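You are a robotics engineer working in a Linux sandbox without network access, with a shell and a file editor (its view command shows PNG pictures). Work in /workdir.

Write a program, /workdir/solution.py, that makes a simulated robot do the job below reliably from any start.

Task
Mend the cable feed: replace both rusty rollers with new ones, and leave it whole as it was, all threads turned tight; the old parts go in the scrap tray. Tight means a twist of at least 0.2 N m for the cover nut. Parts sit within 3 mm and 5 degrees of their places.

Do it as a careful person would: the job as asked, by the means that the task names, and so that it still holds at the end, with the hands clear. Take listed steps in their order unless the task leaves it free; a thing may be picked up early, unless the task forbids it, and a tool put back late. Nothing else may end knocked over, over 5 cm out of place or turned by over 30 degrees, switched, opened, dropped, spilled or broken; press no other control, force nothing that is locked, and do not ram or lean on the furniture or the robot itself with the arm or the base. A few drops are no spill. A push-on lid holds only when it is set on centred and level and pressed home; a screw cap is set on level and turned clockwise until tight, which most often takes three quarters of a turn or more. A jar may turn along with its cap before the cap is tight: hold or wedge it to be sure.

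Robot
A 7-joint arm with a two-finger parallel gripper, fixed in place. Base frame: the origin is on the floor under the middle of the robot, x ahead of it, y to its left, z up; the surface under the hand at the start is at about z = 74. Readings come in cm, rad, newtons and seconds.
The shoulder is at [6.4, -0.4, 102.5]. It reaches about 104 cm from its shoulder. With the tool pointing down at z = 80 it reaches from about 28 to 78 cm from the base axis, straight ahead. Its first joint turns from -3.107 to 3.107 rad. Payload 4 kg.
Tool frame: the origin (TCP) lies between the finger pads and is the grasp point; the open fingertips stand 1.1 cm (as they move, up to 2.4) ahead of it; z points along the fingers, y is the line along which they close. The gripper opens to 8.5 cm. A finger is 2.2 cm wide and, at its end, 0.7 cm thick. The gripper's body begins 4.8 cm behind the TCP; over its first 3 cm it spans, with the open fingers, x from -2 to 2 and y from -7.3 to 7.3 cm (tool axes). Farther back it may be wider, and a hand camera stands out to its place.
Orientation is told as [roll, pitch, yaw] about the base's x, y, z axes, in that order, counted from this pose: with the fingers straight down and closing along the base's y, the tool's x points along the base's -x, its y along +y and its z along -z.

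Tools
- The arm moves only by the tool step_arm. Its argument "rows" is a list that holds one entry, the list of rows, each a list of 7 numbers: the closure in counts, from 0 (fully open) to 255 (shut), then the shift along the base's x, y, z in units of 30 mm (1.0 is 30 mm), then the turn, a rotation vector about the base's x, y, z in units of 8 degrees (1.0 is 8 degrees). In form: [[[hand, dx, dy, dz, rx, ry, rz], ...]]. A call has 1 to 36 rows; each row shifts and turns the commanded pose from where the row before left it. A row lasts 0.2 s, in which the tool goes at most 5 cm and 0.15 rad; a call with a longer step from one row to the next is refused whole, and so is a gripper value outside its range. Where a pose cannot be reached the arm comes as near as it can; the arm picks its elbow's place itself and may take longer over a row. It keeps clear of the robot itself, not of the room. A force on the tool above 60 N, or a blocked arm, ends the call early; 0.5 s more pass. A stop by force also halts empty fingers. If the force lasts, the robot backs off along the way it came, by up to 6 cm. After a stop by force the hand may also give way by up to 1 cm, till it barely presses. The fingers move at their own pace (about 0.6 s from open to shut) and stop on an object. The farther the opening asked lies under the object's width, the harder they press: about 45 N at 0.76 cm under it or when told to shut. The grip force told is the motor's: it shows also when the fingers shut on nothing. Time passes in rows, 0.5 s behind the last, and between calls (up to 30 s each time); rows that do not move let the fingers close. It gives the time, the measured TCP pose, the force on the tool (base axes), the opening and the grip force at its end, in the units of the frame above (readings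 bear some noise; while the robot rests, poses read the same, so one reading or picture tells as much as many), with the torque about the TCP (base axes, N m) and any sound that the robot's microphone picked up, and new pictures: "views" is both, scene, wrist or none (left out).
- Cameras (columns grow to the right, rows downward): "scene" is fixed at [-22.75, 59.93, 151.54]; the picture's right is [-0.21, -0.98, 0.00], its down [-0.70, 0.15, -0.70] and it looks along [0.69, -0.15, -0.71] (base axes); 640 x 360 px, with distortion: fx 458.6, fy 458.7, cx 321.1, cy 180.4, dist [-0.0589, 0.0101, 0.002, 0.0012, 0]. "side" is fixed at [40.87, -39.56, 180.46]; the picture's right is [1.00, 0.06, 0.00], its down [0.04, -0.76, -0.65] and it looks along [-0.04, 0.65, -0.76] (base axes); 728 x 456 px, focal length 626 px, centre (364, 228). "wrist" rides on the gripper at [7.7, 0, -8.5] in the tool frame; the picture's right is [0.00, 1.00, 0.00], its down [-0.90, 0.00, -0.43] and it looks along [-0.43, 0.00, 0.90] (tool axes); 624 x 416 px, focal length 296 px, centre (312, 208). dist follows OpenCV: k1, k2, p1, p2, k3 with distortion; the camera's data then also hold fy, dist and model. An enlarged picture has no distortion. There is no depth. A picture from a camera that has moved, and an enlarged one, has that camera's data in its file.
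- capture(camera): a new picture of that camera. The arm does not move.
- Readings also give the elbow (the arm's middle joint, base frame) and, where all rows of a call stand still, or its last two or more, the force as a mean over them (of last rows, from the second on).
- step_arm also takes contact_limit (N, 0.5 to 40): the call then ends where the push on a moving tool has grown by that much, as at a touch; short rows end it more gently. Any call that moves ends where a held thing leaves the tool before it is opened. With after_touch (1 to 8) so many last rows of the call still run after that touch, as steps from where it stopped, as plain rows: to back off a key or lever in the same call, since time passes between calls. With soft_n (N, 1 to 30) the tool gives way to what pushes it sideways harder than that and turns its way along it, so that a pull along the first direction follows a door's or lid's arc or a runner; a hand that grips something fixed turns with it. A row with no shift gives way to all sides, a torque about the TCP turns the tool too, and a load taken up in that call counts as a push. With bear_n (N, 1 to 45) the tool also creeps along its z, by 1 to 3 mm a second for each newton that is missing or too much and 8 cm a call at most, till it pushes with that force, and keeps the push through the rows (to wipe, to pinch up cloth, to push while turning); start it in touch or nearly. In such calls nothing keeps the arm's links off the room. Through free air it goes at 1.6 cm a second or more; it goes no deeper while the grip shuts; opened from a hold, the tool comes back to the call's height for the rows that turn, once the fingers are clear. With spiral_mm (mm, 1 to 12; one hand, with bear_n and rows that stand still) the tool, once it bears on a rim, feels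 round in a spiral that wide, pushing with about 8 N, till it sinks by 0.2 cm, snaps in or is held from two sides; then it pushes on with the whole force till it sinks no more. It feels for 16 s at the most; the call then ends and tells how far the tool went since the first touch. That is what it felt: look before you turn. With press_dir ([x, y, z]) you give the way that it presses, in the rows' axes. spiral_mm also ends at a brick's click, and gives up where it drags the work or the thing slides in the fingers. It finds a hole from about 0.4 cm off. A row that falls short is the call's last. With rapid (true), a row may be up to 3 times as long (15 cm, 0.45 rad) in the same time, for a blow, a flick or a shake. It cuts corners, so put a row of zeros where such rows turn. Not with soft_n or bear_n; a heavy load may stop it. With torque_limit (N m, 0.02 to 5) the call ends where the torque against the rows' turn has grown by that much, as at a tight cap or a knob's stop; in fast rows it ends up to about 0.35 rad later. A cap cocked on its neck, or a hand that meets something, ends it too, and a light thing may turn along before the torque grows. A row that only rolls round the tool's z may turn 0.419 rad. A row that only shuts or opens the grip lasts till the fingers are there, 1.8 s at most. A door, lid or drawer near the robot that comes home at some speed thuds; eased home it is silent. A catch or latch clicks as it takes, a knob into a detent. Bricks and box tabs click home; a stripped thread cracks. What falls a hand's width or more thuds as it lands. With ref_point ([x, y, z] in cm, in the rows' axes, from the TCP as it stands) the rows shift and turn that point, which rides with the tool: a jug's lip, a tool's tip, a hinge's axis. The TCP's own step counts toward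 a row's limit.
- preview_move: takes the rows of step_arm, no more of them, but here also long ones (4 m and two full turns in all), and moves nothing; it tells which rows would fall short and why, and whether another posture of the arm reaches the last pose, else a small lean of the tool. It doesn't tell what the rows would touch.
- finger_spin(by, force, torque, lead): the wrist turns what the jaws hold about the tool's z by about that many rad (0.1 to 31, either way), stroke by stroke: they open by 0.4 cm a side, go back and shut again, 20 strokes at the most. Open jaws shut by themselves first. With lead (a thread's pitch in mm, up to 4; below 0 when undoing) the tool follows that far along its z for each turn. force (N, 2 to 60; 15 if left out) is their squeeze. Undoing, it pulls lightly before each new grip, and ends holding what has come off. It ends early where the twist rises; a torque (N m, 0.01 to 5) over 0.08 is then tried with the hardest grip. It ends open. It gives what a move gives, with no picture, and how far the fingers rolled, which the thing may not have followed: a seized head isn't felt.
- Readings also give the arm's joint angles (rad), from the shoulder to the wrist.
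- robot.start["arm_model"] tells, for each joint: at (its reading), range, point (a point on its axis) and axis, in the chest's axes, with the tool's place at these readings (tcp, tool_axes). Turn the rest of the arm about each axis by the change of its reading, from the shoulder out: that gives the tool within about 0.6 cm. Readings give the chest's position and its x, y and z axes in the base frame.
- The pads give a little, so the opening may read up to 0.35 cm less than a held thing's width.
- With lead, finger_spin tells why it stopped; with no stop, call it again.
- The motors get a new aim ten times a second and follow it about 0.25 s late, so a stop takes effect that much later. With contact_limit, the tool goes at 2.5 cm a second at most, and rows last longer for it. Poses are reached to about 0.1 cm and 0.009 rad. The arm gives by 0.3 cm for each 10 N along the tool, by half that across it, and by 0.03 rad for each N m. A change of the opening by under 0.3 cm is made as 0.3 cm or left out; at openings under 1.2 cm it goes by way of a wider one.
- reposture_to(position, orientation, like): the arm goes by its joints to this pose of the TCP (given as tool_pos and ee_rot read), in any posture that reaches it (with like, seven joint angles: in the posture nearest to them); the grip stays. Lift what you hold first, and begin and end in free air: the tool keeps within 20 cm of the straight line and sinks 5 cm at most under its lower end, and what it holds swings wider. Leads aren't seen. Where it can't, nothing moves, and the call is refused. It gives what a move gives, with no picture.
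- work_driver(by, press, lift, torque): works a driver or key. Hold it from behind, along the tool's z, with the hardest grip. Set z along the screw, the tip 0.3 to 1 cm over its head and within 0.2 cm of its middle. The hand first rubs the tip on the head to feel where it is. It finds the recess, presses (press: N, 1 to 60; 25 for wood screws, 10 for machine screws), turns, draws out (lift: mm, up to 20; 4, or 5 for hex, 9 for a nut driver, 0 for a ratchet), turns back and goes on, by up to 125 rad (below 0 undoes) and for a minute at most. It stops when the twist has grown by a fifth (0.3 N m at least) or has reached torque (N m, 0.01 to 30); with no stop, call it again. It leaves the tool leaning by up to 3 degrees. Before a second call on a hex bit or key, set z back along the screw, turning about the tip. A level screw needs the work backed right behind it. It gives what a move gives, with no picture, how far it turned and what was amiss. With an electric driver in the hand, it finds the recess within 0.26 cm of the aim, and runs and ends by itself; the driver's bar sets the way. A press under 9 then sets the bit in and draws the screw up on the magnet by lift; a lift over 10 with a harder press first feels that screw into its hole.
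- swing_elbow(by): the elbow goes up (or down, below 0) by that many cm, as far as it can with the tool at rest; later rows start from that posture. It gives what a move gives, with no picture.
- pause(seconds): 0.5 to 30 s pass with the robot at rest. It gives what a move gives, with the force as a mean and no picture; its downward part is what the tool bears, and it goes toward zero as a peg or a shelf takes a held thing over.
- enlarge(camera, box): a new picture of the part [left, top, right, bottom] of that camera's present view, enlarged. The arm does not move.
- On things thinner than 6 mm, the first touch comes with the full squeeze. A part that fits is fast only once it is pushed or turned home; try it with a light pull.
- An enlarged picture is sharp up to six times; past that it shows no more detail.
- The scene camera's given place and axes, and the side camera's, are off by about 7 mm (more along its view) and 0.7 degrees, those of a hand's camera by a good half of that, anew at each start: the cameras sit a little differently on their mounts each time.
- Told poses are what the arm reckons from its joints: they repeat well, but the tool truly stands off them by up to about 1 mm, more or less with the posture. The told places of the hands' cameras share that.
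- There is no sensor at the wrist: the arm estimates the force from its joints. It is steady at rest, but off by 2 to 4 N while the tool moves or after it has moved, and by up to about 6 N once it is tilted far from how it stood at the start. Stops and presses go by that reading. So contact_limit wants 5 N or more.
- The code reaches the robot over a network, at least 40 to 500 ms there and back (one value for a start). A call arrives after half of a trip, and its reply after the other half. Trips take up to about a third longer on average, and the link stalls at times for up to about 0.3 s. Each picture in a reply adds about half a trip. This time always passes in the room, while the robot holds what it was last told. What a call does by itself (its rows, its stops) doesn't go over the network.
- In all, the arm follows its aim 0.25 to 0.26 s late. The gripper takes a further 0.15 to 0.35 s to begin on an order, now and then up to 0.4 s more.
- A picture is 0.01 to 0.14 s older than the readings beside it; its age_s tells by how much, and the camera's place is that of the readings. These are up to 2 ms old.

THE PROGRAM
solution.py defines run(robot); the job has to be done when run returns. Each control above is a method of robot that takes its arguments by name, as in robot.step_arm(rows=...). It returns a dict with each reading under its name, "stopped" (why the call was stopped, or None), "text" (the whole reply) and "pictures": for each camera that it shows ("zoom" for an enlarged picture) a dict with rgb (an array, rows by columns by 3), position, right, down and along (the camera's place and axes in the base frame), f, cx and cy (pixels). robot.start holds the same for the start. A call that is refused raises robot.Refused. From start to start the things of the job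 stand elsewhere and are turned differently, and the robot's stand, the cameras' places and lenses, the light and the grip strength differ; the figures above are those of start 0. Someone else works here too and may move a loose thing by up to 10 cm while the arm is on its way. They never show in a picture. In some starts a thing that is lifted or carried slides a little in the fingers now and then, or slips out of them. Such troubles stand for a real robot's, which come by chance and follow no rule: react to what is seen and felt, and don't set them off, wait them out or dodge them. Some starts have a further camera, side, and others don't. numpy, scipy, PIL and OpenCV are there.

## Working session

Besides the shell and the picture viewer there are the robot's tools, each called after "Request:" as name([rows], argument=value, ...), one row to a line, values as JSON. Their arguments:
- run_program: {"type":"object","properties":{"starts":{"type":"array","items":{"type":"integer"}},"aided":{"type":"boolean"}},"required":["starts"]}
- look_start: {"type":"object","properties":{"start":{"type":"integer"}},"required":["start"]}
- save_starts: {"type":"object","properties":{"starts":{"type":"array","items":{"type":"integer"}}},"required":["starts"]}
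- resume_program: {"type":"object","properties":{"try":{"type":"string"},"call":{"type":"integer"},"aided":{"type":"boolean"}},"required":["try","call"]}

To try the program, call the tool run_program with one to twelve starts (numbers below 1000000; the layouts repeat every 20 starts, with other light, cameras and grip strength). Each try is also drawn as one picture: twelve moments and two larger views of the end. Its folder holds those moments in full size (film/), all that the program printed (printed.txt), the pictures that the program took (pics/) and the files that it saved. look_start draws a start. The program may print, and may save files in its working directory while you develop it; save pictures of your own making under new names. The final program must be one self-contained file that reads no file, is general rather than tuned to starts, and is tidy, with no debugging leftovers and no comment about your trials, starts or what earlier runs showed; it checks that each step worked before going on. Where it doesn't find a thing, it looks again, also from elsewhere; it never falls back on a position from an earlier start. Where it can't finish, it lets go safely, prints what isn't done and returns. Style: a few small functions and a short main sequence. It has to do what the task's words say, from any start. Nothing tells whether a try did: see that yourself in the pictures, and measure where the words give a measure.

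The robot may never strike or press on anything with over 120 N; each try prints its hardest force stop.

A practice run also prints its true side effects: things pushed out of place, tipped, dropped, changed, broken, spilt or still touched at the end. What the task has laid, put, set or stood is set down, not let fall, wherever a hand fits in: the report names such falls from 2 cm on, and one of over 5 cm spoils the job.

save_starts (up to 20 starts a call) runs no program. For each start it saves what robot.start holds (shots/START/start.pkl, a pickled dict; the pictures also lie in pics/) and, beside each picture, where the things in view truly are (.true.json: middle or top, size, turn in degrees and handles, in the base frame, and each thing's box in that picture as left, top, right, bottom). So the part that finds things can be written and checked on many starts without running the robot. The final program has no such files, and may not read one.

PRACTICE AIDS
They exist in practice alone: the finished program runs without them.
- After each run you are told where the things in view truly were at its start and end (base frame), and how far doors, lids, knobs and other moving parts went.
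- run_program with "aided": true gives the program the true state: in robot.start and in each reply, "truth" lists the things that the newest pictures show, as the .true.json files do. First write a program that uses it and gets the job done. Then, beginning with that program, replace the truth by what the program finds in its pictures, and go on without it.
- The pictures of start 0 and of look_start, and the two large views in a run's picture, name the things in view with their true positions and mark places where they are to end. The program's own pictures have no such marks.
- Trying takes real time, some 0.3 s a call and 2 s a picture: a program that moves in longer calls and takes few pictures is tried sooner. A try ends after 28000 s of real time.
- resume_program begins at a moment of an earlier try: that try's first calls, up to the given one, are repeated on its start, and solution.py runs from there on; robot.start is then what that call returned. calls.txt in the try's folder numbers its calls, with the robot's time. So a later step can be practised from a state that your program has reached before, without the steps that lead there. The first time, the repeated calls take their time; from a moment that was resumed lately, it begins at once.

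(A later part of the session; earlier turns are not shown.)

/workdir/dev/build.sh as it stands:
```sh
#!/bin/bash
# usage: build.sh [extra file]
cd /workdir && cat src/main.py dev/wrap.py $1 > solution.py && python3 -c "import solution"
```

View /workdir/tmp/m.png

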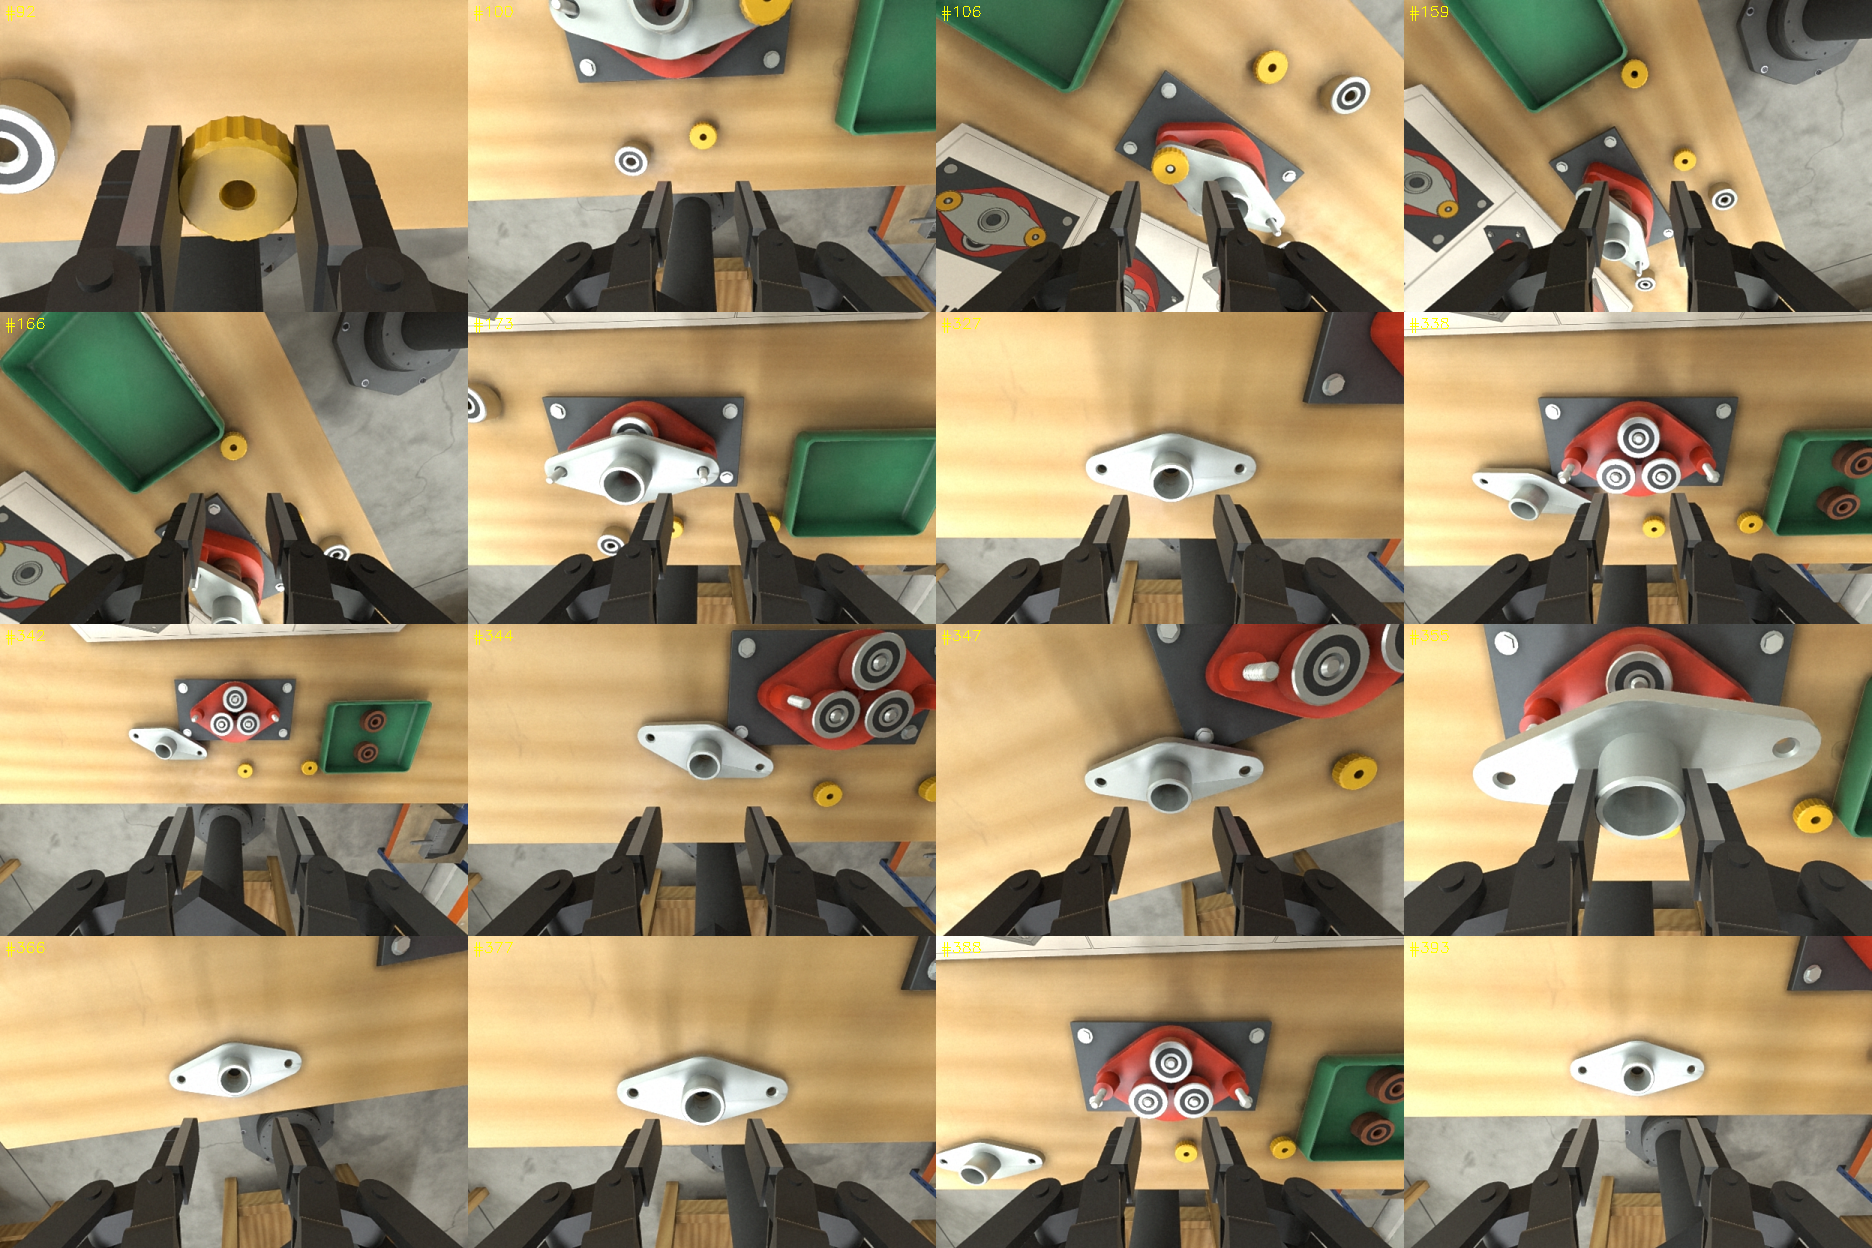

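```bash
cd /workdir && cmp src/main.py runs/033_start34014/solution.py && bash dev/build.sh dev/meas.py && tail -25 dev/wrap.py
```

```text
    if isinstance(x, (list, tuple)): return '(' + ','.join(map(_fmt, x[:6])) + ')'
    if isinstance(x, float): return '%.2f' % x
    if isinstance(x, (np.ndarray, int, bool, str, type(None), np.bool_)): return str(x).replace('\n', '')[:90]
    return '_'
def _trace(owner, name):
    f = getattr(owner, name) if owner else globals()[name]
    def g(*a, **k):
        r = f(*a, **k); _say(name, *[_fmt(x) for x in a if _fmt(x) != '_'], '->', _fmt(r)); return r
    setattr(owner, name, g) if owner else globals().__setitem__(name, g)
for _o, _ns in ((None, 'spot standing_pose red_bearing lying_pose'), (Arm, 'hold'), (Bench, 'tray parking clear_yaw'), (Job, 'achieve lower nut_top glimpse_feed tip stand_up')):
    for _n in _ns.split(): _trace(_o, _n)
_cal = Arm.calibrate
def _calibrate(s, sightings, studs):
    m = s.mount; r = _cal(s, sightings, studs)
    res = []
    for at, q, ray, i in sightings:
        t = Rotation.from_quat(q); e = at + t.apply(s.mount[0]); d = (t * s.mount[1]).apply(ray); res.append(apart(e + d * (r[0, 2] - e[2]) / d[2], r[i]))
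    _say('calibrate', len(sightings), r.ravel(), 'sep', apart(*r).round(3), 'dmount', s.mount[0] - m[0], (m[1].inv() * s.mount[1]).as_rotvec(degrees=True), 'res', np.array(res)); return r
Arm.calibrate = _calibrate
_run = run
def run(robot):
    try: _run(_Proxy(robot))
    except Exception: _say('CRASH', _tb.format_exc()); _print(_tb.format_exc()[-600:])
    finally:
        _pk.dump(_LOG, open('log.pkl', 'wb')); open('log.txt', 'w').write('\n'.join(_OUT) + '\n')
```

Request:
resume_program(try="033_start34014", call=504, aided=true)

```text
start 34014: the program ran to its end; ended at 1491 s after 201 calls; force stops 0; side effects: none; picture: runs/034_start34014/film.png
truly, at the start (base frame, cm): feed roller middle [45.1, 58.9, 74.8], turned -135.0 degrees; feed roller middle [40.6, 41.0, 74.8], turned -23.0 degrees; feed cover middle [52.7, 45.6, 80.9], turned -45.0 degrees; cover nut middle [49.0, 49.3, 80.9], turned -45.0 degrees; cover nut middle [56.3, 41.9, 80.9], turned -45.0 degrees; rusty roller middle [50.6, 46.2, 78.2], turned -45.0 degrees; rusty roller middle [53.2, 43.5, 78.2], turned -45.0 degrees; scrap top [64.8, 27.9, 74.4], turned -44.0 degrees
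truly, at the end (base frame, cm): feed roller middle [54.2, 47.1, 78.2], turned -45.0 degrees; feed roller middle [53.2, 43.6, 78.2], turned 129.0 degrees; feed roller middle [50.6, 46.1, 78.2], turned -91.0 degrees; feed cover middle [52.7, 45.7, 80.9], turned -45.0 degrees; cover nut middle [56.3, 41.9, 80.9], turned -151.0 degrees; cover nut middle [49.0, 49.3, 80.9], turned -43.0 degrees; rusty roller middle [63.2, 26.4, 75.2], turned 13.0 degrees; rusty roller middle [66.7, 29.9, 75.2], turned -105.0 degrees; scrap top [64.9, 28.1, 74.4], turned -45.0 degrees; leaflet middle [66.7, 58.8, 87.3], turned -44.0 degrees; scrap tray middle [64.9, 28.1, 75.4], turned -45.0 degrees
nut [49.  49.4 81.6] top over stud 0.078
open cw -4:0.03(-45) -8:0.00(-45)
open ccw 3:-0.02(-45) 8:0.02(-45)
undo 2:-0.05(-44) 4:-0.06(-44) 6:-0.07(-44) 8:-0.04(-43) 10:-0.18(-43) 12:-0.08(-41) 14:-0.07(-40) 16:0.03(-38)
undo 5:-0.12(-33) 10:0.01(-28) 15:-0.08(-23) 20:-0.03(-18) 25:-0.01(-13) 30:0.05(-8) 35:0.02(-2) 40:0.03(3) 45:0.12(8) 50:0.10(13)
tighten -8:0.08(5) -16:0.18(-3) -24:0.11(-11) -31:0.16(-18) -39:0.32(-25) -47:0.33(-31) -55:0.30(-37) -63:0.25(-38) -71:0.40(-38) -79:0.45(-40) -87:0.36(-43) -96:0.25(-43) -103:0.41(-43) -111:0.44(-43)
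nut [56.4 42.  81.6] top over stud 0.013
open cw -4:0.12(-152) -8:-0.06(-152)
open ccw 4:0.08(-152) 8:0.06(-152)
undo 2:-0.12(-151) 4:-0.17(-149) 6:-0.09(-147) 8:-0.07(-146) 10:-0.15(-144) 12:-0.01(-142) 14:-0.17(-140) 16:-0.07(-138)
undo 5:-0.02(-133) 10:0.09(-128) 15:0.02(-123) 20:-0.04(-117) 25:-0.13(-112) 30:-0.01(-107) 35:-0.01(-102) 40:0.07(-97) 45:0.08(-92) 50:0.11(-87)
tighten -8:0.06(-94) -16:0.16(-102) -24:0.20(-110) -32:0.18(-118) -40:0.20(-126) -47:0.22(-133) -55:0.22(-138) -63:0.53(-144) -71:0.37(-146) -79:0.36(-146) -87:0.59(-148) -95:0.51(-151) -103:0.21(-151) -111:0.17(-151)
```

```bash
cd /workdir && cp src/main.py solution.py && cmp solution.py runs/033_start34014/solution.py && echo restored; for d in runs/025* runs/026* runs/027*; do echo == $d; cut -c1-260 $d/printed.txt | head -14; done
```

```text
restored
== runs/025_start58
nut [41.9 42.3 81.6] top over stud 0.085
open cw -4:-0.10(-28) -8:-0.35(-28)
open ccw 4:-0.18(-28) 8:-0.23(-28)
undo 2:-0.15(-28) 4:-0.33(-27) 6:-0.32(-27) 8:-0.49(-26) 10:-0.51(-26) 12:-0.44(-25) 14:-0.43(-24) 16:-0.62(-24)
undo 5:-0.22(-24) 10:-0.20(-23) 15:-0.52(-22) 20:-0.40(-17) 25:-0.46(-13) 30:-0.35(-8) 35:-0.27(-3) 40:-0.31(3) 45:-0.22(8) 50:-0.28(13)
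tighten -8:-0.12(6) -15:-0.04(-1) -23:0.05(-7) -31:0.26(-13) -39:0.11(-18) -48:0.22(-18) -55:0.08(-19) -63:0.29(-21) -72:-0.03(-22) -80:-0.20(-22) -87:0.22(-22) -95:0.06(-22) -103:0.01(-22) -111:0.05(-23)
nut [49.2 35.  81.6] top over stud 0.058
open cw -4:-0.21(-161) -8:-0.21(-161)
open ccw 4:-0.30(-161) 8:-0.10(-161)
undo 2:-0.42(-161) 4:-0.23(-161) 6:-0.13(-160) 8:-0.41(-160) 10:-0.37(-160) 12:-0.27(-160) 14:-0.26(-160) 16:-0.42(-160)
undo 5:-0.39(-159) 10:-0.39(-159) 15:-0.44(-158) 20:-0.24(-158) 25:-0.75(-158) 30:-0.59(-157) 35:-0.46(-156) 40:-0.30(-156) 45:-0.34(-156) 50:-0.61(-156)
tighten -7:0.22(-156) -16:0.00(-156) -23:-0.13(-156) -31:0.22(-156) -40:-0.07(-156) -47:0.03(-157) -55:-0.05(-157) -63:-0.07(-157) -71:0.16(-157) -79:0.13(-157) -87:0.08(-158) -95:-0.02(-158) -103:-0.02(-158) -112:-0.17(-158)
== runs/026_start56
nut [49.  42.3 81.7] top over stud 0.147
open cw -4:0.13(111) -8:0.23(111)
open ccw 4:0.09(111) 8:0.12(111)
undo 2:-0.16(111) 4:-0.02(111) 6:-0.04(111) 8:0.03(112) 10:0.13(112) 12:0.07(112) 14:0.07(113) 16:0.20(113)
undo 5:-0.06(118) 10:-0.02(123) 15:0.11(127) 20:0.17(133) 25:0.07(137) 30:0.14(143) 35:0.23(148) 40:0.11(153) 45:0.11(158) 50:0.07(163)
tighten -8:0.15(155) -16:0.18(147) -24:0.34(139) -32:0.33(132) -39:0.54(124) -47:0.57(119) -55:0.52(114) -63:0.50(111) -72:0.38(110) -80:0.50(110) -87:0.36(110) -95:0.72(110) -103:0.72(110) -111:0.57(109)
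nut [56.3 34.9 81.7] top over stud 0.054
open cw -4:0.14(-146) -8:0.02(-146)
open ccw 4:0.25(-146) 8:0.31(-146)
undo 2:0.07(-145) 4:0.09(-145) 6:0.01(-144) 8:0.08(-144) 10:0.16(-144) 12:0.18(-143) 14:0.14(-142) 16:0.05(-141)
undo 5:0.23(-136) 10:0.31(-131) 15:0.09(-126) 20:0.25(-121) 25:0.10(-116) 30:0.21(-111) 35:0.26(-106) 40:0.17(-101) 45:0.16(-96) 50:-0.01(-91)
tighten -8:0.04(-99) -16:0.34(-107) -24:0.43(-115) -31:0.41(-122) -39:0.45(-130) -47:0.52(-135) -55:0.74(-141) -63:0.47(-141) -71:0.37(-141) -79:0.49(-144) -87:0.46(-145) -95:0.48(-145) -103:0.57(-145) -111:0.58(-146)
== runs/027_start60
nut [34.9 49.3 81.6] top over stud 0.119
open cw -4:0.14(154) -8:0.09(154)
open ccw 4:0.09(154) 8:0.14(154)
undo 2:-0.09(154) 4:-0.03(155) 6:-0.01(155) 8:0.11(156) 10:0.16(156) 12:0.11(157) 14:0.08(157) 16:-0.04(157)
undo 5:0.03(160) 10:-0.02(165) 15:0.00(169) 20:0.03(174) 25:-0.06(179) 30:-0.09(-175) 35:-0.09(-170) 40:0.11(-165) 45:0.16(-160) 50:0.11(-155)
tighten -8:0.13(-163) -15:0.18(-170) -23:0.34(-178) -31:0.37(174) -39:0.33(167) -47:0.54(162) -55:0.59(157) -63:0.40(157) -71:0.44(157) -79:0.48(154) -88:0.16(154) -95:0.29(154) -103:0.54(153) -112:0.26(153)
nut [42.2 42.  81.6] top over stud 0.05
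open cw -4:0.07(-161) -8:0.11(-161)
open ccw 4:0.02(-161) 8:-0.01(-161)
undo 2:-0.06(-161) 4:-0.07(-160) 6:-0.04(-160) 8:-0.04(-160) 10:-0.26(-159) 11:-0.08(-158) 14:-0.18(-156) 16:-0.26(-154)
undo 5:-0.21(-149) 10:-0.03(-144) 15:-0.01(-140) 20:0.09(-135) 25:0.11(-130) 30:0.12(-124) 35:0.03(-119) 40:0.02(-114) 45:0.05(-109) 50:0.05(-104)
tighten -8:0.03(-112) -16:0.13(-120) -24:0.27(-128) -32:0.27(-136) -39:0.33(-143) -48:0.22(-148) -55:0.57(-153) -63:0.64(-158) -71:0.41(-160) -80:0.34(-160) -87:0.52(-160) -95:0.38(-160) -103:0.48(-160) -111:0.61(-161)
```

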